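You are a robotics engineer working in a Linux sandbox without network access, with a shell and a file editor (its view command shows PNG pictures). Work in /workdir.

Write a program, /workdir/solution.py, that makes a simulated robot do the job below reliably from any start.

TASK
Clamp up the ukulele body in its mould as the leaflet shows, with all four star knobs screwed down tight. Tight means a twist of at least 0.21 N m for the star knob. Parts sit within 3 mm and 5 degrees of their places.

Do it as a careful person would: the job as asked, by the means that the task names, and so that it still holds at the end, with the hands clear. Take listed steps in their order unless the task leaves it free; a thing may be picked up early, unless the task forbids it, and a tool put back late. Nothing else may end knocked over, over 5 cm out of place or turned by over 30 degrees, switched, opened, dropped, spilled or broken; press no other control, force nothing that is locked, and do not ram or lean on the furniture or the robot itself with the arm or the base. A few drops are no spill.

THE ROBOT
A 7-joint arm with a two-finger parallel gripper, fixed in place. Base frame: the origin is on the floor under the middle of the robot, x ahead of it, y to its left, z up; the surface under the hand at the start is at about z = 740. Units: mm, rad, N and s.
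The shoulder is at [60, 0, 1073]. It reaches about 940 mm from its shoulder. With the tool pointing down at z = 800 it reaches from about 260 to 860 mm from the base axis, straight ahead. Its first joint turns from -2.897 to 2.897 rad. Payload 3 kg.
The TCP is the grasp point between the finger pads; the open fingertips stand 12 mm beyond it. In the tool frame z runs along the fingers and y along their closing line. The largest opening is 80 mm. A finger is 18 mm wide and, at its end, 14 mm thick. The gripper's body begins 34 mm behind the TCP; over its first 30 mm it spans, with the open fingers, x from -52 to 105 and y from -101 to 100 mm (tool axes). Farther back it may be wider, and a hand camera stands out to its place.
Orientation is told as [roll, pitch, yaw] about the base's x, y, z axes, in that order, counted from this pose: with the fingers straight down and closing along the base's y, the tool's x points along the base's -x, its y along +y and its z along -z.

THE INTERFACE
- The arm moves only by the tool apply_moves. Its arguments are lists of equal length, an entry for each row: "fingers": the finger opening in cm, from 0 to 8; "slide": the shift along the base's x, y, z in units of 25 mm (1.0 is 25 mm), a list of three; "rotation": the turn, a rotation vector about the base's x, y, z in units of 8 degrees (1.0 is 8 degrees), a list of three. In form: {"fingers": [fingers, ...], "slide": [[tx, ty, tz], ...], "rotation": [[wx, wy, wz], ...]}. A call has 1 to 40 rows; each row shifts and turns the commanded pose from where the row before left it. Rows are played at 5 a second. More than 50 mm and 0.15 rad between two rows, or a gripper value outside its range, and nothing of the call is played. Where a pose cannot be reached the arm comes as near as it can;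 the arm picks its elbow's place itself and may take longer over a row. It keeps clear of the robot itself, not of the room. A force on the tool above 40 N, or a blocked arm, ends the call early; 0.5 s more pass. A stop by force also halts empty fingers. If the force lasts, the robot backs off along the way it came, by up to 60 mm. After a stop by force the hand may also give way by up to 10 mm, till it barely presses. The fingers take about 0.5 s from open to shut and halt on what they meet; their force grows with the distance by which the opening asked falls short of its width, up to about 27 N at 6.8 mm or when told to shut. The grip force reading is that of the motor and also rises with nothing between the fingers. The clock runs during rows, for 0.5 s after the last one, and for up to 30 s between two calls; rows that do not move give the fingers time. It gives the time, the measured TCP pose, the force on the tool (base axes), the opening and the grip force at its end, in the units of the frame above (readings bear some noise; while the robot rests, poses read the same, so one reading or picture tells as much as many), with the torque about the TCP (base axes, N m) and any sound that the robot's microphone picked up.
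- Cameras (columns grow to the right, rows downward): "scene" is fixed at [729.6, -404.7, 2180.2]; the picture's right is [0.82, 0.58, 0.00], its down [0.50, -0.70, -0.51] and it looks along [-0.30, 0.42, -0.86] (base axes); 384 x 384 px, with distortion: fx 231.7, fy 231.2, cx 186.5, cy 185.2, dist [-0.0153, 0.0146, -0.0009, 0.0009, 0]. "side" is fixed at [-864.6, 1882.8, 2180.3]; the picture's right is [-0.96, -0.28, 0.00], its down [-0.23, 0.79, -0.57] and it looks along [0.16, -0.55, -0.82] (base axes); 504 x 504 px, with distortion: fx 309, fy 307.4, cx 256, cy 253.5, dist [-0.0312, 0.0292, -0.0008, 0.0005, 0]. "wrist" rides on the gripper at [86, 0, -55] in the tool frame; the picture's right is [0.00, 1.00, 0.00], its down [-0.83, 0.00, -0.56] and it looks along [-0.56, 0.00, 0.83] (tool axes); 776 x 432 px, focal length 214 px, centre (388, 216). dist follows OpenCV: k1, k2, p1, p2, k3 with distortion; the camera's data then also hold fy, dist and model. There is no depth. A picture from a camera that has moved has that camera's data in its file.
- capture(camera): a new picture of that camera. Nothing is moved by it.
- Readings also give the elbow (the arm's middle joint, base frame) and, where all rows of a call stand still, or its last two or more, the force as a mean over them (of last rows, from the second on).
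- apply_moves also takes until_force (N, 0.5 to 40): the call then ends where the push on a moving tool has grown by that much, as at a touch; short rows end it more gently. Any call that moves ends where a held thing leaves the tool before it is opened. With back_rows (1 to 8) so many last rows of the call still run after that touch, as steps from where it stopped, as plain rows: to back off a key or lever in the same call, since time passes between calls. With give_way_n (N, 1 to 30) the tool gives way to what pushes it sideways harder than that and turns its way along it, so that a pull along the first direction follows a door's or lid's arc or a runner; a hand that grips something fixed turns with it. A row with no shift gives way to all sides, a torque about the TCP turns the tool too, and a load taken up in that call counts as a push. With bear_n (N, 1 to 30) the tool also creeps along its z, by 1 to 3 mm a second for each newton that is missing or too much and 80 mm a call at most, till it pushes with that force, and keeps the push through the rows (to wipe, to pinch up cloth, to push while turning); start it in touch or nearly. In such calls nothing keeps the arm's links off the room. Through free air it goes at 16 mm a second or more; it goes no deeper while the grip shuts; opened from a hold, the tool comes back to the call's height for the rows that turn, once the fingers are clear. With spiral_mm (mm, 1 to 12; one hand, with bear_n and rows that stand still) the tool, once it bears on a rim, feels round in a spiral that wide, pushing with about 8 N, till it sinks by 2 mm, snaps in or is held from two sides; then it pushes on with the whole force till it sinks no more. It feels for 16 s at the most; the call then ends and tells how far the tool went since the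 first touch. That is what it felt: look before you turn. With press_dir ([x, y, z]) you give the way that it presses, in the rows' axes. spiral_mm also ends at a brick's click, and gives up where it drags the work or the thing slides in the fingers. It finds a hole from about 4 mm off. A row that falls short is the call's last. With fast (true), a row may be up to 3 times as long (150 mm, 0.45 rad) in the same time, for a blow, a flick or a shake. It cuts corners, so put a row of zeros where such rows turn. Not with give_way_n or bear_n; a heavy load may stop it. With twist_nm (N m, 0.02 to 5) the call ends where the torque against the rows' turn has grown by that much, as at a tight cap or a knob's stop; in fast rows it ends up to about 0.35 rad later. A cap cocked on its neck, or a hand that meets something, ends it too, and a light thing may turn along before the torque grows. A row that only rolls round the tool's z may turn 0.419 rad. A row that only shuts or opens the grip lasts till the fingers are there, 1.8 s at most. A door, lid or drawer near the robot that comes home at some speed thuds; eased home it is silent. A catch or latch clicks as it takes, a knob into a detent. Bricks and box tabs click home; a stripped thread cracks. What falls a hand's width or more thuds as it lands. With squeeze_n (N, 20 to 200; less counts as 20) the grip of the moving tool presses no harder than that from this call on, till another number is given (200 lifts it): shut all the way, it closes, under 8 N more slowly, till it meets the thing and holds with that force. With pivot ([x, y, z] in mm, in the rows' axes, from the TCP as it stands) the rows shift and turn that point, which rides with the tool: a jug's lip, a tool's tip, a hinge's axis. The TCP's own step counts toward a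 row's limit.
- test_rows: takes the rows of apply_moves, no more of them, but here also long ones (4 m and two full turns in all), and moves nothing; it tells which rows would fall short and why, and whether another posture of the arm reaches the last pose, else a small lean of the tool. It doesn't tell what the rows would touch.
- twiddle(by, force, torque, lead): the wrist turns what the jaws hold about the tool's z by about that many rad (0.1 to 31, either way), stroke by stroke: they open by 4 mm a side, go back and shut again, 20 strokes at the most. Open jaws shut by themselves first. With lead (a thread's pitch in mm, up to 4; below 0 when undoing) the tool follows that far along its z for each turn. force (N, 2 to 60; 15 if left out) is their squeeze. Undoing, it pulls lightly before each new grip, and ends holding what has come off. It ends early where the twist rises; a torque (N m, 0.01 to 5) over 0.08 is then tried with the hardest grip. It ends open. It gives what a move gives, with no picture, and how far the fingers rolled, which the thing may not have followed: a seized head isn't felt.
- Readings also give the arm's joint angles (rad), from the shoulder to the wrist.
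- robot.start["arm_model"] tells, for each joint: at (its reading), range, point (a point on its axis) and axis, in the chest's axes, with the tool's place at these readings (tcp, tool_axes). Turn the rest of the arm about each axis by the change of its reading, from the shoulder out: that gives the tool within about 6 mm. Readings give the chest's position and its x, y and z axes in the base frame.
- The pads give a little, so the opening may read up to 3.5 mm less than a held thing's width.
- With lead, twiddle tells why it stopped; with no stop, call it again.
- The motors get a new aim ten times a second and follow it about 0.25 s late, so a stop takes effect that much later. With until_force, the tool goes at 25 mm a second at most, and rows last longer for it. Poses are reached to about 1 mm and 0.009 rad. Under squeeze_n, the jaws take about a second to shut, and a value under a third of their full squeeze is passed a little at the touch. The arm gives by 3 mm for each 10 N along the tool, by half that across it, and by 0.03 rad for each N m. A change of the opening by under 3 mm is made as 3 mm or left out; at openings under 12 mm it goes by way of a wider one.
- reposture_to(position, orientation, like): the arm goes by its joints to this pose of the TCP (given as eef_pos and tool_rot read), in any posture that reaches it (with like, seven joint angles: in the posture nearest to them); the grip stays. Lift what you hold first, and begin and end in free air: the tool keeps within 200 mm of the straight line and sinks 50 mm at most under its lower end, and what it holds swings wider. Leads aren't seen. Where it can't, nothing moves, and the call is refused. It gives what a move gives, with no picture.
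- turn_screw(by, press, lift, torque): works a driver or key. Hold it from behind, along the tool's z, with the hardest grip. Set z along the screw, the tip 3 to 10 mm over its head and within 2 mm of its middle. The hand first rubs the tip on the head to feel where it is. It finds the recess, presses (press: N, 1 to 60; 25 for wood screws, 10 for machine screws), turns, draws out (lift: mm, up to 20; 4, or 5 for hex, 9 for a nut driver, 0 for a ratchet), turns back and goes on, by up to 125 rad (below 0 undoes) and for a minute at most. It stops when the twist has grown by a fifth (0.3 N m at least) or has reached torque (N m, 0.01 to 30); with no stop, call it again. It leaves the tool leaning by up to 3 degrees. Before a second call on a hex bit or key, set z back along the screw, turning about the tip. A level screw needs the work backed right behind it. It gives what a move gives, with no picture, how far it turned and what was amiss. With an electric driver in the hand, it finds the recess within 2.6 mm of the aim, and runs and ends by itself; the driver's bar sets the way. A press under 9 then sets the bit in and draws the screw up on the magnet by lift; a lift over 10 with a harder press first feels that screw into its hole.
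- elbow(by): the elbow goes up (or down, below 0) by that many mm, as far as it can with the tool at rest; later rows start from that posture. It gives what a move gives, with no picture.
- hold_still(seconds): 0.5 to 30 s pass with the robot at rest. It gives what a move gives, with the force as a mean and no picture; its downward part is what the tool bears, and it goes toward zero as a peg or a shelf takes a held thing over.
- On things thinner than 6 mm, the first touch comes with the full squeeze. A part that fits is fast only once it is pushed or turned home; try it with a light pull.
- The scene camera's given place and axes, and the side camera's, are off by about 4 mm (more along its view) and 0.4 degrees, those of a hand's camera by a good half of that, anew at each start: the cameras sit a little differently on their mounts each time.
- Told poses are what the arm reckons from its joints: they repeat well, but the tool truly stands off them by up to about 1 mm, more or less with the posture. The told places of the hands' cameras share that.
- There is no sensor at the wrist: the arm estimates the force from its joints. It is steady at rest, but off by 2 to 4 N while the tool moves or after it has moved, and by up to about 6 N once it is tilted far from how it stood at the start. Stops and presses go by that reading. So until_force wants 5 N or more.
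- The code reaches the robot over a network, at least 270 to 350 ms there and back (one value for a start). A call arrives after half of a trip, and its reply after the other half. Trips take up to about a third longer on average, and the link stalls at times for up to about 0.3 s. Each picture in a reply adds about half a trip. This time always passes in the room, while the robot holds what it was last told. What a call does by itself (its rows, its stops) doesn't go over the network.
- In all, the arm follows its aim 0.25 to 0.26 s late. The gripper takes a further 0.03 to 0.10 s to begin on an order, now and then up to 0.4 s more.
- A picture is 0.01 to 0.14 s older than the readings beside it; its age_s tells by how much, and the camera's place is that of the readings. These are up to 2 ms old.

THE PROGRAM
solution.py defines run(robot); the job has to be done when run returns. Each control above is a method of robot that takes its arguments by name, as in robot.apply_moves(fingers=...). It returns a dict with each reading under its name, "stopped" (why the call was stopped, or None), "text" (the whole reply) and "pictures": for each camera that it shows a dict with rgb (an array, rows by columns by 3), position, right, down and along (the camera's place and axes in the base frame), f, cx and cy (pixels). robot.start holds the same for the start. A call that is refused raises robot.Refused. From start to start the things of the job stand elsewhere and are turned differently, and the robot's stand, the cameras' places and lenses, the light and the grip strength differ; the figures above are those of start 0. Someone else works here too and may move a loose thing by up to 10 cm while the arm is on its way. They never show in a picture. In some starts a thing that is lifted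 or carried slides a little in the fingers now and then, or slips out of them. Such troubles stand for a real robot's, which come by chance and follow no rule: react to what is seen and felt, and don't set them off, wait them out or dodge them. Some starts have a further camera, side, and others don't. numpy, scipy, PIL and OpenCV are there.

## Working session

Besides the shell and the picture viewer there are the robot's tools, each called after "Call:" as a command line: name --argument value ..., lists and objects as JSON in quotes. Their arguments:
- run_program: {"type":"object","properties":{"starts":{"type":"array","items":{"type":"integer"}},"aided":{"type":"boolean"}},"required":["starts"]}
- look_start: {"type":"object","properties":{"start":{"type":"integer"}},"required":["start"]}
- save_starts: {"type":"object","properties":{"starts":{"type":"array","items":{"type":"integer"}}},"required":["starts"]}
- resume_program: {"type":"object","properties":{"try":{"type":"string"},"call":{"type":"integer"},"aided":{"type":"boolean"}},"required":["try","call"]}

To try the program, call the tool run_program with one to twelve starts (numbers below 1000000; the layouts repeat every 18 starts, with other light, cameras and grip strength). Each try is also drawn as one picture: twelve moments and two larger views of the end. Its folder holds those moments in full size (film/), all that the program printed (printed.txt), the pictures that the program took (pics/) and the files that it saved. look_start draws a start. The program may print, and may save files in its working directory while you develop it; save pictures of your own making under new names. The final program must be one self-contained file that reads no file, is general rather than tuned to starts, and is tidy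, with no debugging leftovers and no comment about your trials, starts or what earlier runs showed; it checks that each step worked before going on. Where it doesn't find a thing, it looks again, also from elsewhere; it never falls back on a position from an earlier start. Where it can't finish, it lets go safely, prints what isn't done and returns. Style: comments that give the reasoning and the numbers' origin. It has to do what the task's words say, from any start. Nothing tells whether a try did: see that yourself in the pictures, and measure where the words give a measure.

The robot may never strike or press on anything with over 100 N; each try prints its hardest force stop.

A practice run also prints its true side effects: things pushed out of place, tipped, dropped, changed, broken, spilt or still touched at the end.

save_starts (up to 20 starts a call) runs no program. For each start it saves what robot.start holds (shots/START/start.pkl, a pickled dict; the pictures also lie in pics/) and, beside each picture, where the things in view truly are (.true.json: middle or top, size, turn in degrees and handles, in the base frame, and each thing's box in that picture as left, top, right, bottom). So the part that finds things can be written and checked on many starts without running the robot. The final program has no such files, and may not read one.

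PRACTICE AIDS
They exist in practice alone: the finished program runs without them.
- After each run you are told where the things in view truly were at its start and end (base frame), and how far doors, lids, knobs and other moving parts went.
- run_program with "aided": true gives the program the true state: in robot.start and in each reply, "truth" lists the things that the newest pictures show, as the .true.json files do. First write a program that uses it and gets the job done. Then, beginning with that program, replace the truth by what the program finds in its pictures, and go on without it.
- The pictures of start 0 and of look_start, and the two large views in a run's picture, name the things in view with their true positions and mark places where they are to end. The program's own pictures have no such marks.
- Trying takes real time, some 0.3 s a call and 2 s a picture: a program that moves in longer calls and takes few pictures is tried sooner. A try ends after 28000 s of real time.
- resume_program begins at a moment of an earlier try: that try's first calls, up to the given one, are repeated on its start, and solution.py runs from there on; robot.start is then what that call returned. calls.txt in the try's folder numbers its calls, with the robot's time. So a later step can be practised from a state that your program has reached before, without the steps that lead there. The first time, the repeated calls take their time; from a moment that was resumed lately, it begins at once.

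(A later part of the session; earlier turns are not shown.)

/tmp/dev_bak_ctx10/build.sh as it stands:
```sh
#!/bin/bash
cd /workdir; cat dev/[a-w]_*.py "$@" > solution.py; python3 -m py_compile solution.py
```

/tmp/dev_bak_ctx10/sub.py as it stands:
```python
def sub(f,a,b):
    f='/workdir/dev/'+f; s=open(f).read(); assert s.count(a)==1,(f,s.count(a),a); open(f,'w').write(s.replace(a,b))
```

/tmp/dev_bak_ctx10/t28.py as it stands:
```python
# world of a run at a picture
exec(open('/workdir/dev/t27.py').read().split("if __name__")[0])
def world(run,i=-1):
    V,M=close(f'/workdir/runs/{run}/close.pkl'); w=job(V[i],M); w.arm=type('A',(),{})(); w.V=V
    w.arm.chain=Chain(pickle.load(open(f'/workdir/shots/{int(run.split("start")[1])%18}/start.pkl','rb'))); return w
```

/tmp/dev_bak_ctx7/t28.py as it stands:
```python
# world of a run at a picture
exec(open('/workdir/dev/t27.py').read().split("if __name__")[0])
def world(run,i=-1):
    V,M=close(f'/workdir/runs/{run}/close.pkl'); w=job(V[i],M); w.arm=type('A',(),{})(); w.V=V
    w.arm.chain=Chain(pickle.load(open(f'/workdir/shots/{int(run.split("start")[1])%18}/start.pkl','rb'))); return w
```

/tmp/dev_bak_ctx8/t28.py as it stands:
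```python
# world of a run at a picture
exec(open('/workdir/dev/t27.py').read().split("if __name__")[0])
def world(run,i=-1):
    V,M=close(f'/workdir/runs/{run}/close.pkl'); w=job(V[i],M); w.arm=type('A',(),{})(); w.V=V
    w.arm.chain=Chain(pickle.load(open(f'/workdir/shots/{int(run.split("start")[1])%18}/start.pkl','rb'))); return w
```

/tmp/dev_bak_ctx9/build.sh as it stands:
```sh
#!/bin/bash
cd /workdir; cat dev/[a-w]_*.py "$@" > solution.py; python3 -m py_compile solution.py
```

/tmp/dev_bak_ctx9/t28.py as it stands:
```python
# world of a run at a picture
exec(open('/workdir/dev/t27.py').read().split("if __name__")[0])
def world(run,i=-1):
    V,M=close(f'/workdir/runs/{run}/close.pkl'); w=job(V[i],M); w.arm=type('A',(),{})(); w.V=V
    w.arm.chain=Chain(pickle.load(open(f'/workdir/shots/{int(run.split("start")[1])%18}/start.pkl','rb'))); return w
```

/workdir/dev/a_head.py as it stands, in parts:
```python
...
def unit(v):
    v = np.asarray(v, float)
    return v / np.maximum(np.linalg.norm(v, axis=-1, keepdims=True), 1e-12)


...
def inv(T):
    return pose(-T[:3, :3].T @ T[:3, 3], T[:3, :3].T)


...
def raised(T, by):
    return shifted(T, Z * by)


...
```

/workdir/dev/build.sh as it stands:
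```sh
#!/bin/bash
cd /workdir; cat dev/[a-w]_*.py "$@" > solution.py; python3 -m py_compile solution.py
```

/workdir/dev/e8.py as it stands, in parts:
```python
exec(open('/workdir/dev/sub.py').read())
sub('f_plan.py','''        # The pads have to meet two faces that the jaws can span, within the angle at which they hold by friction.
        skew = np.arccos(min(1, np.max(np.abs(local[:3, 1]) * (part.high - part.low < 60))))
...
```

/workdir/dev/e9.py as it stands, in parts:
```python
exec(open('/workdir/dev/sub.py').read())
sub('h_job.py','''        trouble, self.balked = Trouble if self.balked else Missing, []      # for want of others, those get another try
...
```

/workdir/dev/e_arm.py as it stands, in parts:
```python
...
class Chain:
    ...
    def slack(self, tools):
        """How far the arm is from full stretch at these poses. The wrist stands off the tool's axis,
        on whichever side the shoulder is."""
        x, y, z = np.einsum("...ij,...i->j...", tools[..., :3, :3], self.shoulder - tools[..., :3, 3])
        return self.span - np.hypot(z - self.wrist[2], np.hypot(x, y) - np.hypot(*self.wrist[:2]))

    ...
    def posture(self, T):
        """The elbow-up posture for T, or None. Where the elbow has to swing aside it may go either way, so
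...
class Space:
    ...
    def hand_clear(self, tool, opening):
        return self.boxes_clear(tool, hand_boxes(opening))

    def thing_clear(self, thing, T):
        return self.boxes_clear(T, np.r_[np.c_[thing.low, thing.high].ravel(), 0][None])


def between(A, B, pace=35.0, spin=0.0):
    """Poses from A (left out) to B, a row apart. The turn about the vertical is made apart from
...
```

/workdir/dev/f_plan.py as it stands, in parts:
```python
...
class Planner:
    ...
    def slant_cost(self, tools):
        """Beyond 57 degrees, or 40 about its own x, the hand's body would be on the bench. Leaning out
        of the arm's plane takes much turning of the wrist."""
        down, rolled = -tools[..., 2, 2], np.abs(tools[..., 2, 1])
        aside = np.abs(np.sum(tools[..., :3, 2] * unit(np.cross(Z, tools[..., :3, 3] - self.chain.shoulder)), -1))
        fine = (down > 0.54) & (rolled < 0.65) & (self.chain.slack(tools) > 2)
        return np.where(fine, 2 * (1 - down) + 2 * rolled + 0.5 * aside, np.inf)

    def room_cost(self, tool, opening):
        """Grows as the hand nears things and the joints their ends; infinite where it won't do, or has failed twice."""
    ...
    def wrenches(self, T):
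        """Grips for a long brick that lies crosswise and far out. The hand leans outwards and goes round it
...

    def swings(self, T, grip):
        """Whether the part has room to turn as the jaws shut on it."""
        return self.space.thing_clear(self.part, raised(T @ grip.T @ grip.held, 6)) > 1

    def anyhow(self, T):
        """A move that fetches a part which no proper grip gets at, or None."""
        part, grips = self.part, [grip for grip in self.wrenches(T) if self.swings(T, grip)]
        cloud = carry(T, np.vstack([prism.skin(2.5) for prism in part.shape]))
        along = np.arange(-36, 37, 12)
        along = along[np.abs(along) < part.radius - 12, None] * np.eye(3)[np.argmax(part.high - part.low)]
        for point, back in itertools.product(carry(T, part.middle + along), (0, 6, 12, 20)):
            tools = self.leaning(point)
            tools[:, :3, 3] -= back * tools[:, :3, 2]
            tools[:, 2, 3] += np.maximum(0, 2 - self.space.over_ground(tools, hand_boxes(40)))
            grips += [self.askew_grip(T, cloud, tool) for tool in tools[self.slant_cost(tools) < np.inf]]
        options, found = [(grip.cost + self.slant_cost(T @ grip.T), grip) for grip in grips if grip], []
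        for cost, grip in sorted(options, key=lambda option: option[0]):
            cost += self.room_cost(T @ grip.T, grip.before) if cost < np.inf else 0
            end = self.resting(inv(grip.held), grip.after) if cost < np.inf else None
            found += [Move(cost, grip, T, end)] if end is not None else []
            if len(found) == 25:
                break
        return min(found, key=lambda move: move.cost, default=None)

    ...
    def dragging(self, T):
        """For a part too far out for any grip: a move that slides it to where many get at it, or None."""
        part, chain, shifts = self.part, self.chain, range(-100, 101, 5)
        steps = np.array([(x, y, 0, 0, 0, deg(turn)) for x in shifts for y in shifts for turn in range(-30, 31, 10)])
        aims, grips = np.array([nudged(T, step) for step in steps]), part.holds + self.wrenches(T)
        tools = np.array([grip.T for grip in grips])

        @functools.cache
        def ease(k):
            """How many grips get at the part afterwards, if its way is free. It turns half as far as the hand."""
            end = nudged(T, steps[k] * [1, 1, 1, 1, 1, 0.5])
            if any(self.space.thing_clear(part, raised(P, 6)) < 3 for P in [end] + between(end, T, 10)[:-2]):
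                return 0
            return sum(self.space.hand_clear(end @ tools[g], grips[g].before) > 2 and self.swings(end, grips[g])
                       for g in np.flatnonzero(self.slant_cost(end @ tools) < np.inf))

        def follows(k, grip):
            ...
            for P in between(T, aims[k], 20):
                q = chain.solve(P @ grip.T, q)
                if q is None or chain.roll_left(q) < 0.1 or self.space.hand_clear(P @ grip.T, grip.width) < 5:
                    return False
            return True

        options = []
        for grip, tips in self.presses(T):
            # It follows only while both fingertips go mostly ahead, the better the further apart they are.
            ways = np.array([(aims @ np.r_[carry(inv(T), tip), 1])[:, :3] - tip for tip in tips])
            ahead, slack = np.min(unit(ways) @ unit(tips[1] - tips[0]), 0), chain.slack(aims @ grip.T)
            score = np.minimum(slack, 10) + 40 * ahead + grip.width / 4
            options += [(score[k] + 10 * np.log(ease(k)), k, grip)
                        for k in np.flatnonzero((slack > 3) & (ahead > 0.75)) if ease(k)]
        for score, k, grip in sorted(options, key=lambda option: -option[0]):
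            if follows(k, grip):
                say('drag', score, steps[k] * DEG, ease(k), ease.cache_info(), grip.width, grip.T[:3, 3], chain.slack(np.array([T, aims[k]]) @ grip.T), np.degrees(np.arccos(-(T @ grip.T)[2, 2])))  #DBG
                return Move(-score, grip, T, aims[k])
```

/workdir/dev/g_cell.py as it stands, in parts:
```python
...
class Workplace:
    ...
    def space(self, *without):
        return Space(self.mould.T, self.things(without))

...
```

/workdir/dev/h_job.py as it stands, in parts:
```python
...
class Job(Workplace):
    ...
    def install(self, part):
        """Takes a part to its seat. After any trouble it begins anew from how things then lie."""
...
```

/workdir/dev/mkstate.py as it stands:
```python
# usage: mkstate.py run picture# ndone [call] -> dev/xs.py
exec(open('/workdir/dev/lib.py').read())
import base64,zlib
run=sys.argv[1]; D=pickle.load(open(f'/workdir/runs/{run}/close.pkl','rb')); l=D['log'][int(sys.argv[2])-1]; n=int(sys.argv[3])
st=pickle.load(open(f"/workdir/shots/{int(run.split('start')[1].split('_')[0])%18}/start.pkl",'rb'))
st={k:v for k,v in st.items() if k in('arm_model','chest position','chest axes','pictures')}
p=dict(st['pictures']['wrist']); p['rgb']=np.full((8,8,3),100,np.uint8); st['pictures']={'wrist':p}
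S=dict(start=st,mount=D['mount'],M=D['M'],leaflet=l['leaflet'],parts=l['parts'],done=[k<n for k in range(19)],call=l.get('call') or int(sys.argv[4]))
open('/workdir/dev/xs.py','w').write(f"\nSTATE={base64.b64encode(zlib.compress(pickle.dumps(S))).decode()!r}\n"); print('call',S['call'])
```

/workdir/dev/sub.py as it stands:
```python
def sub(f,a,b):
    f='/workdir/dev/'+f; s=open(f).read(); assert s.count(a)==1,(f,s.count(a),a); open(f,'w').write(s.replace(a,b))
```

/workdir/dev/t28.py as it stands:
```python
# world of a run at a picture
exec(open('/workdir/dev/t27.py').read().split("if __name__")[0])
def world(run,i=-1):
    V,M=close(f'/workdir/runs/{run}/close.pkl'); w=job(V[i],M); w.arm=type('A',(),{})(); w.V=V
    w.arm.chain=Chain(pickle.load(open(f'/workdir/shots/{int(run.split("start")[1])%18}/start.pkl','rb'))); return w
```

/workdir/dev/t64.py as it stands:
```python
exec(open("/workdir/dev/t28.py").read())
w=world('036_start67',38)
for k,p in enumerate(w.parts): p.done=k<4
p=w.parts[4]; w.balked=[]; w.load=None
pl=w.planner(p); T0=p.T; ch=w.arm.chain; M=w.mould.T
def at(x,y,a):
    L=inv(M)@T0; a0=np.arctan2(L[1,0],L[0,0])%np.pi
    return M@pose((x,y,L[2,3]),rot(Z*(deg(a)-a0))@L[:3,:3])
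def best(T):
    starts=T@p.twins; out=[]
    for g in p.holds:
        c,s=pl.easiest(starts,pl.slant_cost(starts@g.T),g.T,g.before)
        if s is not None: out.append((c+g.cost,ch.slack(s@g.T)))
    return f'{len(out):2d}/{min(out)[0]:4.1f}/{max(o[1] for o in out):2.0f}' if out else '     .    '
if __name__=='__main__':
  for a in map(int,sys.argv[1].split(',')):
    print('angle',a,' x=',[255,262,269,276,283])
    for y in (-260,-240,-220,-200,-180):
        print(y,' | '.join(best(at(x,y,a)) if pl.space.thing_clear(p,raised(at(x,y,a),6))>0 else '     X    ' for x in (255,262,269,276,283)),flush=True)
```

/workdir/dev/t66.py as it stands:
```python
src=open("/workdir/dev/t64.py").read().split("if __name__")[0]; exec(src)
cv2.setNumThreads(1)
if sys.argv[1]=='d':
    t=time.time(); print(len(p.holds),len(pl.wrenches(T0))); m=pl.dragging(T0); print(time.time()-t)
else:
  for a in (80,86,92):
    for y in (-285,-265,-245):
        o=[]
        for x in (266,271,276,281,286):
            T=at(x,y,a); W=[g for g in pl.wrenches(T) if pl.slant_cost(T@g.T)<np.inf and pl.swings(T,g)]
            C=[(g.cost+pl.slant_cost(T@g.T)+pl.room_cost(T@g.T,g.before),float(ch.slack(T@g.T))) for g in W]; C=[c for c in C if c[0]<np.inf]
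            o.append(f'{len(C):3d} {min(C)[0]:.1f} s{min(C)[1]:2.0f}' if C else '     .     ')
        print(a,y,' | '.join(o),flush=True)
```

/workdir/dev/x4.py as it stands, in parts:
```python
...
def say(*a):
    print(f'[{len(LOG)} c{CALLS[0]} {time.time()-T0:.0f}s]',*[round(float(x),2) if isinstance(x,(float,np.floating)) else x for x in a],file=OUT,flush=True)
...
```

```bash
cd /workdir && cat > dev/t67.py <<'P'
src=open("/workdir/dev/t64.py").read().split("if __name__")[0]; exec(src)
G=p.holds+pl.wrenches(T0); nh=len(p.holds)
for x,y,a in ((281,-235,69),(274,-265,89)):
    T=at(x,y,a); print(x,y,a)
    for i,g in enumerate(G):
        t=T@g.T
        if pl.slant_cost(t)<np.inf and pl.space.hand_clear(t,g.before)>2 and pl.swings(T,g):
            q=ch.posture(t); L=inv(M)@t
            print(' ','hold' if i<nh else 'wrench',L[:3,3],L[:3,2],L[:3,1],'op',round(g.before),'slack',ch.slack(t).round(1),'clear',round(float(pl.space.hand_clear(t,g.before)),1),'q',q if q is None else q[[3,4,5,6]],'room',round(pl.room_cost(t,g.before),1),'cost',round(g.cost,1))
P
python3 dev/t67.py | cut -c1-190
```

```text
281 -235 69
  wrench [ 272.37 -252.77  768.41] [ 0.66  0.29 -0.69] [ 0.41 -0.91 -0.  ] op 55 slack 6.2 clear 9.6 q [0.68 0.76 0.57 1.74] room 2.1 cost 4.0
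  wrench [ 274.27 -251.9   768.6 ] [ 0.58  0.2  -0.79] [ 0.33 -0.95 -0.  ] op 61 slack 2.8 clear 13.6 q None room inf cost 4.1
  wrench [ 272.3  -252.58  768.41] [ 0.68  0.23 -0.69] [ 0.33 -0.95 -0.  ] op 61 slack 11.0 clear 9.6 q [0.77 0.72 0.45 1.8 ] room 2.1 cost 4.1
  wrench [ 274.53 -247.17  768.41] [ 0.66  0.29 -0.69] [ 0.41 -0.91 -0.  ] op 55 slack 6.1 clear 9.6 q [0.67 0.76 0.57 1.75] room 2.2 cost 4.0
  wrench [ 274.53 -247.17  765.41] [ 0.66  0.29 -0.69] [ 0.41 -0.91 -0.  ] op 63 slack 5.3 clear 6.6 q [0.65 0.75 0.57 1.76] room 2.3 cost 2.8
  wrench [ 276.42 -246.3   768.6 ] [ 0.58  0.2  -0.79] [ 0.33 -0.95 -0.  ] op 61 slack 2.6 clear 13.6 q None room inf cost 4.1
  wrench [ 274.45 -246.98  768.41] [ 0.68  0.23 -0.69] [ 0.33 -0.95 -0.  ] op 61 slack 10.8 clear 9.6 q [0.76 0.71 0.45 1.81] room 2.1 cost 4.1
  wrench [ 274.45 -246.98  765.41] [ 0.68  0.23 -0.69] [ 0.33 -0.95 -0.  ] op 70 slack 9.9 clear 6.6 q [0.75 0.71 0.45 1.81] room 2.3 cost 2.9
  wrench [ 276.41 -246.27  768.6 ] [ 0.6   0.15 -0.79] [ 0.24 -0.97 -0.  ] op 68 slack 6.2 clear 13.6 q None room inf cost 4.2
  wrench [ 274.39 -246.78  768.41] [ 0.7   0.17 -0.69] [ 0.24 -0.97 -0.  ] op 68 slack 14.4 clear 9.6 q None room inf cost 4.2
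  wrench [ 276.68 -241.57  768.41] [ 0.66  0.29 -0.69] [ 0.41 -0.91 -0.  ] op 55 slack 5.8 clear 9.6 q [0.67 0.75 0.56 1.76] room 2.2 cost 4.0
  wrench [ 276.68 -241.57  765.41] [ 0.66  0.29 -0.69] [ 0.41 -0.91 -0.  ] op 63 slack 5.1 clear 6.6 q [0.65 0.75 0.57 1.77] room 2.4 cost 2.8
  wrench [ 276.68 -241.57  761.41] [ 0.66  0.29 -0.69] [ 0.41 -0.91 -0.  ] op 73 slack 4.0 clear 2.6 q [0.62 0.74 0.57 1.77] room 3.2 cost 2.1
  wrench [ 278.57 -240.7   768.6 ] [ 0.58  0.2  -0.79] [ 0.33 -0.95 -0.  ] op 61 slack 2.2 clear 13.6 q None room inf cost 4.1
  wrench [ 276.6  -241.38  768.41] [ 0.68  0.23 -0.69] [ 0.33 -0.95 -0.  ] op 61 slack 10.5 clear 9.6 q [0.76 0.71 0.44 1.82] room 2.1 cost 4.1
  wrench [ 276.6  -241.38  765.41] [ 0.68  0.23 -0.69] [ 0.33 -0.95 -0.  ] op 70 slack 9.6 clear 6.6 q [0.75 0.71 0.44 1.82] room 2.3 cost 2.9
  wrench [ 278.56 -240.67  768.6 ] [ 0.6   0.15 -0.79] [ 0.24 -0.97 -0.  ] op 68 slack 5.8 clear 13.6 q None room inf cost 4.2
  wrench [ 278.56 -240.67  765.6 ] [ 0.6   0.15 -0.79] [ 0.24 -0.97 -0.  ] op 80 slack 5.1 clear 10.6 q None room inf cost 3.0
  wrench [ 276.54 -241.18  768.41] [ 0.7   0.17 -0.69] [ 0.24 -0.97 -0.  ] op 68 slack 14.0 clear 9.6 q None room inf cost 4.2
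  wrench [ 276.54 -241.18  765.41] [ 0.7   0.17 -0.69] [ 0.24 -0.97 -0.  ] op 80 slack 13.1 clear 6.6 q None room inf cost 3.0
274 -265 89
  wrench [ 273.9  -258.79  768.6 ] [ 0.43 -0.44 -0.79] [-0.72 -0.69 -0.  ] op 55 slack 4.6 clear 2.5 q [ 0.66 -0.56  0.53 -2.13] room 2.5 cost 4.0
  wrench [ 272.45 -257.29  768.41] [ 0.5  -0.52 -0.69] [-0.72 -0.69 -0.  ] op 55 slack 12.8 clear 6.5 q [ 0.79 -0.75  0.39 -1.85] room inf cost 4.0
  wrench [ 272.45 -257.29  765.41] [ 0.5  -0.52 -0.69] [-0.72 -0.69 -0.  ] op 63 slack 11.9 clear 5.1 q [ 0.78 -0.75  0.39 -1.85] room inf cost 2.8
  wrench [ 273.88 -258.81  768.6 ] [ 0.46 -0.4  -0.79] [-0.66 -0.75 -0.  ] op 61 slack 7.6 clear 8.0 q [ 0.73 -0.52  0.45 -2.23] room 1.5 cost 4.1
  wrench [ 273.88 -258.81  765.6 ] [ 0.46 -0.4  -0.79] [-0.66 -0.75 -0.  ] op 70 slack 6.8 clear 6.7 q [ 0.71 -0.52  0.45 -2.24] room 1.7 cost 2.9
  wrench [ 272.31 -257.44  768.41] [ 0.54 -0.47 -0.69] [-0.66 -0.75 -0.  ] op 61 slack 15.6 clear 9.6 q [ 0.84 -0.68  0.29 -1.96] room inf cost 4.1
  wrench [ 272.31 -257.44  765.41] [ 0.54 -0.47 -0.69] [-0.66 -0.75 -0.  ] op 70 slack 14.7 clear 6.5 q [ 0.82 -0.68  0.29 -1.96] room inf cost 2.9
  wrench [ 273.87 -258.83  768.6 ] [ 0.5  -0.36 -0.79] [-0.59 -0.81 -0.  ] op 68 slack 10.0 clear 12.1 q [ 0.78 -0.44  0.38 -2.37] room 1.5 cost 4.2
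  wrench [ 273.87 -258.83  765.6 ] [ 0.5  -0.36 -0.79] [-0.59 -0.81 -0.  ] op 80 slack 9.2 clear 7.8 q [ 0.77 -0.44  0.38 -2.37] room 1.8 cost 3.0
  wrench [ 272.18 -257.6   768.41] [ 0.58 -0.42 -0.69] [-0.59 -0.81 -0.  ] op 68 slack 17.6 clear 9.6 q [ 0.87 -0.58  0.2  -2.1 ] room inf cost 4.2
  wrench [ 272.18 -257.6   765.41] [ 0.58 -0.42 -0.69] [-0.59 -0.81 -0.  ] op 80 slack 16.7 clear 6.6 q [ 0.86 -0.58  0.2  -2.1 ] room inf cost 3.0
  wrench [ 274.   -252.79  768.6 ] [ 0.43 -0.44 -0.79] [-0.72 -0.69 -0.  ] op 55 slack 5.8 clear 2.6 q [ 0.69 -0.57  0.53 -2.11] room 3.2 cost 4.0
  wrench [ 272.56 -251.29  768.41] [ 0.5  -0.52 -0.69] [-0.72 -0.69 -0.  ] op 55 slack 14.0 clear 5.7 q [ 0.81 -0.76  0.39 -1.84] room inf cost 4.0
  wrench [ 272.56 -251.29  765.41] [ 0.5  -0.52 -0.69] [-0.72 -0.69 -0.  ] op 63 slack 13.1 clear 4.3 q [ 0.79 -0.76  0.39 -1.84] room inf cost 2.8
  wrench [ 273.99 -252.81  768.6 ] [ 0.46 -0.4  -0.79] [-0.66 -0.75 -0.  ] op 61 slack 8.9 clear 7.5 q [ 0.76 -0.51  0.44 -2.22] room 1.6 cost 4.1
  wrench [ 273.99 -252.81  765.6 ] [ 0.46 -0.4  -0.79] [-0.66 -0.75 -0.  ] op 70 slack 8.1 clear 6.2 q [ 0.74 -0.52  0.44 -2.22] room 1.7 cost 2.9
  wrench [ 272.41 -251.44  768.41] [ 0.54 -0.47 -0.69] [-0.66 -0.75 -0.  ] op 61 slack 16.9 clear 9.6 q [ 0.85 -0.69  0.29 -1.94] room inf cost 4.1
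  wrench [ 272.41 -251.44  765.41] [ 0.54 -0.47 -0.69] [-0.66 -0.75 -0.  ] op 70 slack 16.0 clear 6.6 q [ 0.84 -0.69  0.29 -1.94] room inf cost 2.9
  wrench [ 273.97 -252.83  768.6 ] [ 0.5  -0.36 -0.79] [-0.59 -0.81 -0.  ] op 68 slack 11.3 clear 12.3 q [ 0.8  -0.45  0.37 -2.35] room 1.4 cost 4.2
  wrench [ 272.28 -251.6   768.41] [ 0.58 -0.42 -0.69] [-0.59 -0.81 -0.  ] op 68 slack 18.9 clear 9.6 q [ 0.89 -0.59  0.19 -2.08] room inf cost 4.2
  wrench [ 272.66 -245.29  768.41] [ 0.5  -0.52 -0.69] [-0.72 -0.69 -0.  ] op 55 slack 15.1 clear 5.9 q [ 0.82 -0.77  0.39 -1.82] room inf cost 4.0
  wrench [ 274.09 -246.81  768.6 ] [ 0.46 -0.4  -0.79] [-0.66 -0.75 -0.  ] op 61 slack 10.1 clear 8.1 q [ 0.78 -0.52  0.43 -2.2 ] room 2.6 cost 4.1
  wrench [ 272.52 -245.44  768.41] [ 0.54 -0.47 -0.69] [-0.66 -0.75 -0.  ] op 61 slack 18.1 clear 9.6 q [ 0.87 -0.7   0.28 -1.92] room inf cost 4.1
```

```bash
cd /workdir && cat > /tmp/e.py <<'P'
exec(open('dev/sub.py').read())
sub('f_plan.py','''    def swings(self, T, grip):
        """Whether the part has room to turn as the jaws shut on it."""
        return self.space.thing_clear(self.part, raised(T @ grip.T @ grip.held, 6)) > 1
''','''    def slides(self, start, end, clear):
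        """Whether the part has room to slide or turn from one pose to another."""
        return all(self.space.thing_clear(self.part, raised(P, 6)) > clear for P in between(start, end, 20)[::-1])

    def gets_at(self, T, grips):
        """Those of the grips that the hand can make on the part."""
        tools = T @ np.reshape([grip.T for grip in grips], (-1, 4, 4))
        return [grip for grip, tool, cost in zip(grips, tools, self.slant_cost(tools))
                if cost < np.inf and self.room_cost(tool, grip.before) < np.inf and self.slides(T, tool @ grip.held, 1)]
''')
sub('f_plan.py','''[grip for grip in self.wrenches(T) if self.swings(T, grip)]''','''self.gets_at(T, self.wrenches(T))''')
sub('f_plan.py','''            if any(self.space.thing_clear(part, raised(P, 6)) < 3 for P in [end] + between(end, T, 10)[:-2]):
                return 0
            return sum(self.space.hand_clear(end @ tools[g], grips[g].before) > 2 and self.swings(end, grips[g])
                       for g in np.flatnonzero(self.slant_cost(end @ tools) < np.inf))
''','''            return len(self.gets_at(end, grips)) if self.slides(T, end, 3) else 0
''')
sub('f_plan.py','''        tools = np.array([grip.T for grip in grips])

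        @functools''','''
        @functools''')
sub('f_plan.py',"range(-100, 101, 5)","range(-98, 99, 7)")
sub('f_plan.py','''        for score, k, grip in sorted(options, key=lambda option: -option[0]):
            if follows''','''        say('ends', sorted({(ease(k), *(steps[k] * DEG)[[0, 1, 5]].round().tolist()) for _, k, _ in options})[::-1][:25])  #DBG
        for score, k, grip in sorted(options, key=lambda option: -option[0]):
            if follows''')
P
python3 /tmp/e.py; python3 dev/t66.py d
```

```text
1458 1404
ends [(13, 14.0, 70.0, -30.0), (11, 7.0, 56.0, 30.0), (10, 14.0, 77.0, -10.0), (9, 0.0, 42.0, 30.0), (8, 7.0, 49.0, 20.0), (8, 0.0, 49.0, 30.0), (7, 14.0, 77.0, 0.0), (7, 14.0, 70.0, -20.0), (7, 0.0, 56.0, 30.0), (7, 0.0, 35.0, 30.0), (6, 14.0, 63.0, -30.0), (6, 7.0, 77.0, 0.0), (6, 7.0, 77.0, -20.0), (6, 0.0, 63.0, 30.0), (5, 7.0, 84.0, -20.0), (5, 7.0, 70.0, 30.0), (5, 7.0, 70.0, -20.0), (5, 7.0, 63.0, 30.0), (5, 7.0, 56.0, 20.0), (5, 7.0, 42.0, 20.0), (5, 0.0, 56.0, 20.0), (5, 0.0, 35.0, 20.0), (5, 0.0, 28.0, 20.0), (4, 7.0, 84.0, 10.0), (4, 7.0, 84.0, 0.0)]
drag 88.50207402018249 [ 14.  77.   0.   0.   0. -10.] 10 CacheInfo(hits=26941, misses=1563, maxsize=None, currsize=1563) 66 [-19.58  20.7   -5.25] [ 0.78 16.78] 34.476186972748344
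162.70426416397095
```

```bash
cd /workdir && cat > dev/t68.py <<'P'
src=open("/workdir/dev/t64.py").read().split("if __name__")[0]; exec(src)
W=pl.wrenches(T0); xs=range(258,292,4)
for a in map(int,sys.argv[1].split(',')):
    print('angle',a,' x=',list(xs))
    for y in range(-300,-215,12):
        o=[]
        for x in xs:
            T=at(x,y,a)
            if pl.space.thing_clear(p,raised(T,6))<=0: o.append('  X  '); continue
            G=pl.gets_at(T,W); o.append(f'{len(G):2d}/{sum(g.cost<3.2 for g in G):2d}' if G else '  .  ')
        print(y,' '.join(o),flush=True)
P
(python3 dev/t68.py 62,68,74,80 > /tmp/o0 & python3 dev/t68.py 85,90,95,100 > /tmp/o1; wait; paste /tmp/o0 /tmp/o1) 2>&1
```

```text
angle 62  x= [258, 262, 266, 270, 274, 278, 282, 286, 290]	angle 85  x= [258, 262, 266, 270, 274, 278, 282, 286, 290]
-300   X     X     .     .     .     .     .     .     .  	-300  1/ 0  3/ 0  3/ 0  2/ 0   .     .     .     .     .  
-288   X     X     .     .     .     .     .     .     .  	-288  2/ 0  4/ 0  4/ 0  6/ 2  2/ 0   .     .     .     .  
-276   X     X     .     .    2/ 0   .     .     .     .  	-276   .    7/ 0  4/ 0  9/ 2  7/ 2  1/ 0   .     .     .  
-264   X     X     .     .    3/ 1  4/ 1   .     .     .  	-264   .    4/ 0  4/ 0  6/ 2  6/ 2  5/ 2   .     .     .  
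-252   X     X     .     .    6/ 3  7/ 3  5/ 2   .     .  	-252   .    2/ 0  3/ 1  1/ 0  2/ 1  2/ 1  1/ 0   .     .  
-240   X     X     .     .    8/ 4 17/10   X     X     X  	-240   .     .     .    1/ 0   .     .     .     .     .  
-228   X     X     .     .     .     .     .     X     X  	-228   .     .     .     .     .     .     .     .     .  
-216   X     X     .     .     .     .     .     X     X  	-216   .     .     .     .     .     .     .     .     .  
angle 68  x= [258, 262, 266, 270, 274, 278, 282, 286, 290]	angle 90  x= [258, 262, 266, 270, 274, 278, 282, 286, 290]
-300   X     .     .     .     .     .     .     .     .  	-300  2/ 0  3/ 0  4/ 0  6/ 1  2/ 0   .     .     .     .  
-288   X     .     .     .     .     .     .     .     .  	-288  2/ 0  6/ 0  6/ 1  8/ 2  6/ 1  1/ 0   .     .     .  
-276   X     .     .     .    1/ 0   .     .     .     .  	-276   .    5/ 0  6/ 1 11/ 3 11/ 4  6/ 2   .     .     .  
-264   X     .     .     .    2/ 0   .     .     .     .  	-264   .    4/ 0  6/ 0 10/ 3  9/ 3  9/ 4  4/ 1   .     .  
-252   X     .     .     .    3/ 0  6/ 2   .     .     .  	-252   .    2/ 0  2/ 0  7/ 1  4/ 1  4/ 2  4/ 1   .     .  
-240   X     .     .     .    4/ 1 11/ 4   .     .     X  	-240   .     .     .    1/ 0  1/ 0   .     .     .     .  
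-228   X     .     .     .     .     .     .     .     X  	-228   .     .     .     .     .     .     .     .     .  
-216   X     .     .     .     .     .     .     .     X  	-216   .     .     .     .     .     .     .     .     .  
angle 74  x= [258, 262, 266, 270, 274, 278, 282, 286, 290]	angle 95  x= [258, 262, 266, 270, 274, 278, 282, 286, 290]
-300   .    1/ 0   .     .     .     .     .     .     .  	-300   .    2/ 0  6/ 2 10/ 4  5/ 1  1/ 0   .     .     .  
-288  1/ 0  1/ 0   .     .     .     .     .     .     .  	-288   .    5/ 0 11/ 3 14/ 6 12/ 4  7/ 2   .     .     .  
-276  1/ 0  2/ 0  2/ 0   .     .     .     .     .     .  	-276   .    3/ 0 12/ 3 19/ 9 16/ 7 13/ 4  5/ 0   .     .  
-264   .    1/ 0  1/ 0   .     .     .     .     .     .  	-264   .    1/ 0 10/ 2 17/ 6 16/ 6 16/ 7 11/ 4  1/ 0   .  
-252   .     .     .    1/ 0  3/ 1  3/ 0   .     .     .  	-252   .    1/ 0  6/ 0 12/ 3 10/ 3  8/ 4  8/ 3  2/ 0   .  
-240   .     .     .    1/ 0  6/ 2  6/ 2   .     .     .  	-240   .     .     .    1/ 0  3/ 0  3/ 0   .    1/ 0   .  
-228   .     .     .     .     .     .     .     .     .  	-228   .     .     .     .     .     .     .     .     .  
-216   .     .     .     .     .     .     .     .     X  	-216   .     .     .     .     .     .     .     .     .  
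angle 80  x= [258, 262, 266, 270, 274, 278, 282, 286, 290]	angle 100  x= [258, 262, 266, 270, 274, 278, 282, 286, 290]
-300  3/ 0  1/ 0  1/ 0   .     .     .     .     .     .  	-300   .     .    5/ 2 15/ 8 12/ 4  4/ 0   .     .     .  
-288  4/ 0  3/ 0  3/ 0  2/ 0   .     .     .     .     .  	-288   .     .    8/ 4 19/ 9 19/ 8 14/ 5  4/ 0   .     .  
-276  4/ 0  3/ 0  3/ 0  3/ 0  1/ 0   .     .     .     .  	-276   .     .   10/ 4 24/12 24/11 22/ 9 12/ 4  3/ 0   .  
-264  4/ 0  1/ 0  1/ 0  3/ 0  2/ 1   .     .     .     .  	-264   .     .    7/ 3 23/10 28/12 25/11 19/ 8  8/ 2  1/ 0
-252  2/ 0  1/ 0  1/ 0   .    1/ 0   .     .     .     .  	-252   .     .    3/ 1 14/ 5 18/ 6 18/ 7 13/ 5  6/ 2  1/ 0
-240   .     .     .    1/ 0  1/ 0  3/ 1   .     .     .  	-240   .     .     .    2/ 0  6/ 1  8/ 3  1/ 0  1/ 0   .  
-228   .     .     .     .     .     .     .     .     .  	-228   .     .     .     .     .    2/ 1  2/ 1   .     .  
-216   .     .     .     .     .     .     .     .     .  	-216   .     .     .     .     .     .     .     .     .  
```

```bash
cd /workdir && cat > /tmp/e.py <<'P'
exec(open('dev/sub.py').read())
sub('f_plan.py','''            # It follows only while both fingertips go mostly ahead, the better the further apart they are.
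''','''            # It follows only while both fingertips go mostly ahead: the better, the further apart they are
            # and the shorter the way is.
''')
sub('f_plan.py','''score = np.minimum(slack, 10) + 40 * ahead + grip.width / 4
''','''score = np.minimum(slack, 10) + 20 * ahead + (grip.width - np.linalg.norm(steps, axis=1)) / 4
''')
sub('f_plan.py','''            ahead, slack = np.min(unit(ways) @ unit(tips[1] - tips[0]), 0), chain.slack(aims @ grip.T)
''','''            ahead = np.min(unit(ways) @ unit(tips[1] - tips[0]), 0)
            slack = np.minimum(chain.slack(aims @ grip.T), chain.slack(T @ grip.T))
''')
sub('f_plan.py',"for turn in range(-30, 31, 10)])","for turn in range(-40, 41, 10)])")
P
python3 /tmp/e.py; cat > dev/x12.py <<'P'


def main(w):
    for p in w.parts[:5]: w.install(p)
    print('done')
P
python3 dev/mkstate.py 036_start67 39 4 && dev/build.sh dev/x4.py dev/xs.py dev/x12.py
```

```text
call 149
```

Call:
resume_program --try "036_start67" --call 149

```text
start 67: the program ran to its end; ended at 618 s after 90 calls; force stops 0; side effects: none; picture: runs/044_start67/film.png
truly, at the start (base frame, mm): bent side middle [627.0, -322.0, 778.0], turned 180.0 degrees; bent side middle [627.0, -208.0, 778.0], turned 180.0 degrees; neck block middle [785.0, -226.0, 778.0], turned -68.0 degrees; tail block middle [850.0, -128.0, 778.0], turned 120.0 degrees; waist spreader middle [894.0, -300.0, 749.0], turned -99.0 degrees; medium brace middle [775.0, -408.0, 766.0], turned -90.0 degrees; long brace middle [595.0, -408.0, 766.0], turned -90.0 degrees; soundboard middle [660.0, 288.0, 768.0], turned 0.0 degrees; clamp bar middle [785.0, 20.0, 787.0], turned 0.0 degrees; clamp bar middle [837.0, 20.0, 787.0],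 turned 0.0 degrees; thick washer middle [570.0, 402.0, 764.0], turned -90.0 degrees; thick washer middle [640.0, 402.0, 764.0], turned -90.0 degrees; thick washer middle [710.0, 402.0, 764.0], turned -90.0 degrees; thick washer middle [780.0, 402.0, 764.0], turned -90.0 degrees; star knob middle [489.0, 501.0, 749.0], turned -85.0 degrees; star knob middle [474.0, 478.0, 755.0], turned -112.0 degrees
truly, at the end (base frame, mm): bent side middle [671.0, 20.0, 787.0], turned -90.0 degrees; bent side middle [586.0, 20.0, 787.0], turned -90.0 degrees; neck block middle [628.0, -80.0, 787.0], turned -90.0 degrees; tail block middle [628.0, 124.0, 787.0], turned -91.0 degrees; waist spreader middle [628.0, -7.0, 774.0], turned -90.0 degrees; medium brace middle [775.0, -408.0, 766.0], turned -90.0 degrees; short brace middle [775.0, -325.0, 766.0], turned 0.0 degrees; long brace middle [595.0, -408.0, 766.0], turned -90.0 degrees; soundboard middle [660.0, 288.0, 768.0], turned 0.0 degrees; clamp bar middle [785.0, 20.0, 787.0], turned 0.0 degrees; clamp bar middle [837.0, 20.0, 787.0], turned 0.0 degrees; thick washer middle [780.0, 402.0, 764.0], turned -90.0 degrees; star knob middle [489.0, 501.0, 749.0], turned -85.0 degrees; star knob middle [474.0, 478.0, 755.0], turned -112.0 degrees; star knob middle [552.0, 496.0, 749.0], turned -177.0 degrees; star knob middle [780.0, 498.0, 753.0], turned -11.0 degrees
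truly, parts that move: care kit box right lid wing turns from 90 (shut) to 0 (open) degrees: 0 at the start, 0 to 0 on the way, 0 at the end
done
```

```bash
cd /workdir && grep -v "review\|guesses" runs/044_start67/log.txt | cut -c1-200 | head -48
```

```text
[0 c149 204s] ends [(19, 14.0, 77.0, -40.0), (17, 14.0, 70.0, -40.0), (13, 14.0, 70.0, -30.0), (11, 7.0, 56.0, 30.0), (10, 14.0, 77.0, -10.0), (9, 14.0, 63.0, -40.0), (9, 0.0, 42.0, 30.0), (8, 7.0, 49
[0 c149 204s] drag 53.45 [ 7. 49.  0.  0.  0. 20.] 8 CacheInfo(hits=20497, misses=1750, maxsize=None, currsize=1750) 66 [-19.97  20.66  -7.2 ] [11.25 10.39] 42.36
[0 c149 204s] plan waist spreader stops dragging cost -53.45 grip [-19.97  20.66  -7.2 ] [-0.98 -0.11 -0.14] tilt [42.36 42.36]
[1 c152 213s]   refit waist spreader [-1.13  0.16 -0.84  0.09 -0.47  0.13] 0.98
[1 c154 215s]    STOP apply_moves stopped in row 8: the force on the tool changed by as much as was asked; the commanded pose now lies on the row's line, as far along as the tool got [881.5, -317.8, 7
[1 c154 215s]   touch [ 0.97 -0.49  4.11  0.14 -0.12 -0.04]
[1 c155 217s]   dragged [-0.5 -3.   4.1] [-1.54 -1.5  -0.66  0.39 -0.65  0.08] [-0.68  1.56  0.75  0.78 -0.58  0.31 -3.39]
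[1 c157 218s]   expected [ 273.4  -270.85  749.3 ] [-0.07  1.    0.  ]
[1 c157 218s] hunt waist spreader 0 [ 273.4  -270.85  752.7 ]
[1 c157 219s]   hop [-0.84  1.23  0.7   1.23 -0.64  0.23 -3.22] [-0.41  0.98  0.12  1.2   0.01  0.68 -0.37] 
[1 c159 221s]   hopped [ 0.01 -0.   -0.01  0.01  0.01 -0.01 -0.01] [-0.65  0.69 -0.1  -0.22 -0.12  0.06]
[4 c168 235s] found waist spreader 0.94 at [ 271.2 -273.2  749.3] up [0. 1. 0.] x [0.09 1.   0.  ]
[4 c168 238s] plan waist spreader stops anyhow cost 5.43 grip [12.19 16.3  -0.23] [-0.77 -0.   -0.64] tilt [38. 38.]
[4 c168 239s]   hop [ 0.05  1.03 -0.38  1.21  0.06  0.64  0.74] [-0.17  1.06 -0.12  1.17 -0.64  0.42 -2.03] 
[4 c170 244s]   hopped [-0.02  0.    0.03 -0.01 -0.02  0.01  0.  ] [ 0.18 -0.8  -0.2   0.13  0.13  0.14]
[5 c173 245s]   refit waist spreader [-1.09  0.08  0.01 -0.05 -0.   -0.16] 0.97
[5 c176 248s]   gripped 23.1 [0.7 0.  1.3] [ 0.27  0.08  0.6  -0.02 -0.07 -0.1 ]
[6 c180 256s]   held [-8.73 -0.16 -4.41] [-1.    0.49  1.69] 0.87 23.1
[6 c182 258s]   set down None [ 2.7 -1.9  1.1] [ 0.42 -0.19 -0.22 -0.1  -0.05 -0.16]
[7 c186 260s]   refit waist spreader [ 0.63 -0.2  -0.31 -0.29 -0.22 -0.02] 0.96
[7 c186 263s] plan waist spreader stops 2 cost 10.71 grip [  2.12 -11.42   0.  ] [0. 0. 1.] tilt [45. 45.]
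[8 c189 265s]   refit waist spreader [-0.05 -0.15 -0.7   0.07  0.12 -0.08] 0.97
[8 c192 267s]   gripped 23.4 [ 3.3 -0.4  0.9] [-0.08  0.54 -0.41 -0.09 -0.    0.27]
[9 c196 277s]   held [-0.27  0.16  0.66] [0.04 0.48 0.19] 0.93 23.4
[9 c198 279s]   set down None [ 1.2 -0.2  0.7] [0.37 0.26 0.51 0.07 0.08 0.17]
[10 c202 281s]   refit waist spreader [-0.58 -0.26  0.97 -0.89  0.59  4.85] 0.98
[10 c202 283s] plan waist spreader stops 1 cost 5.4 grip [-1.76  0.    8.43] [0. 1. 0.] tilt [54. 36.]
[11 c205 286s]   refit waist spreader [ 0.02 -1.06 -0.16 -0.03  0.02 -3.63] 0.95
[11 c208 288s]   gripped 18.5 [ 2.4 -0.5  0.6] [ 0.43 -0.71 -0.8  -0.35 -0.36  0.02]
[12 c212 295s]   held [ 0.54  0.05 -1.83] [ 0.19 -1.56  0.12] 0.73 18.5
[12 c214 296s]   set down None [ 0.  -0.5  4.9] [ 0.15 -0.44  2.78 -0.09 -0.68 -0.04]
[13 c218 299s]   refit waist spreader [ 0.5  -0.08 -0.15  0.2  -0.12  0.11] 0.91
[13 c218 300s] plan waist spreader stops 0 cost 1.73 grip [ 0.  0. 12.] [-0. -1. -0.] tilt [0. 0.]
[14 c221 302s]   refit waist spreader [-0.45 -0.26 -0.08 -0.03 -0.16 -0.16] 0.98
[14 c224 303s]   gripped 18.2 [ 1.6 -0.4  1.2] [ 0.15 -0.16 -0.02  0.26 -0.13 -0.06]
[15 c228 309s]   held [ 0.09  0.09 -0.23] [-0.32  0.31 -0.12] 0.89 18.2
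[15 c228 309s]   mould [0.01 0.24 0.24] [0.14 0.03 0.03] 0.88
[16 c234 315s]   held [ 0.96  0.04 -0.7 ] [ 0.03  0.27 -0.03] 0.93 18.2
[16 c234 315s]   enter 0 None [ 0.7 -0.8  0.3] heights -3.64 -3.06 [-1.27 -0.34 10.65 -0.14  0.32  0.  ]
[16 c235 315s]   down None [ 0.9 -0.2  0.5] [-0.28 -0.04  0.34 -0.14 -0.14  0.  ]
[17 c239 318s]   refit waist spreader [-0.23 -0.31  0.05  0.    0.   -0.17] 0.97
[17 c239 318s]   refit waist spreader [-0.45 -0.36  0.25 -0.28  0.43 -0.2 ] 0.97
[17 c239 318s] == waist spreader 0.97 0.97 [-0.23 -0.31  0.05  0.    0.   -0.17] [-0.73 -0.41  0.59 -0.42  0.29 -0.2 ]
```

```bash
cd /workdir && dev/build.sh dev/x4.py
```

```text
(no output)
```

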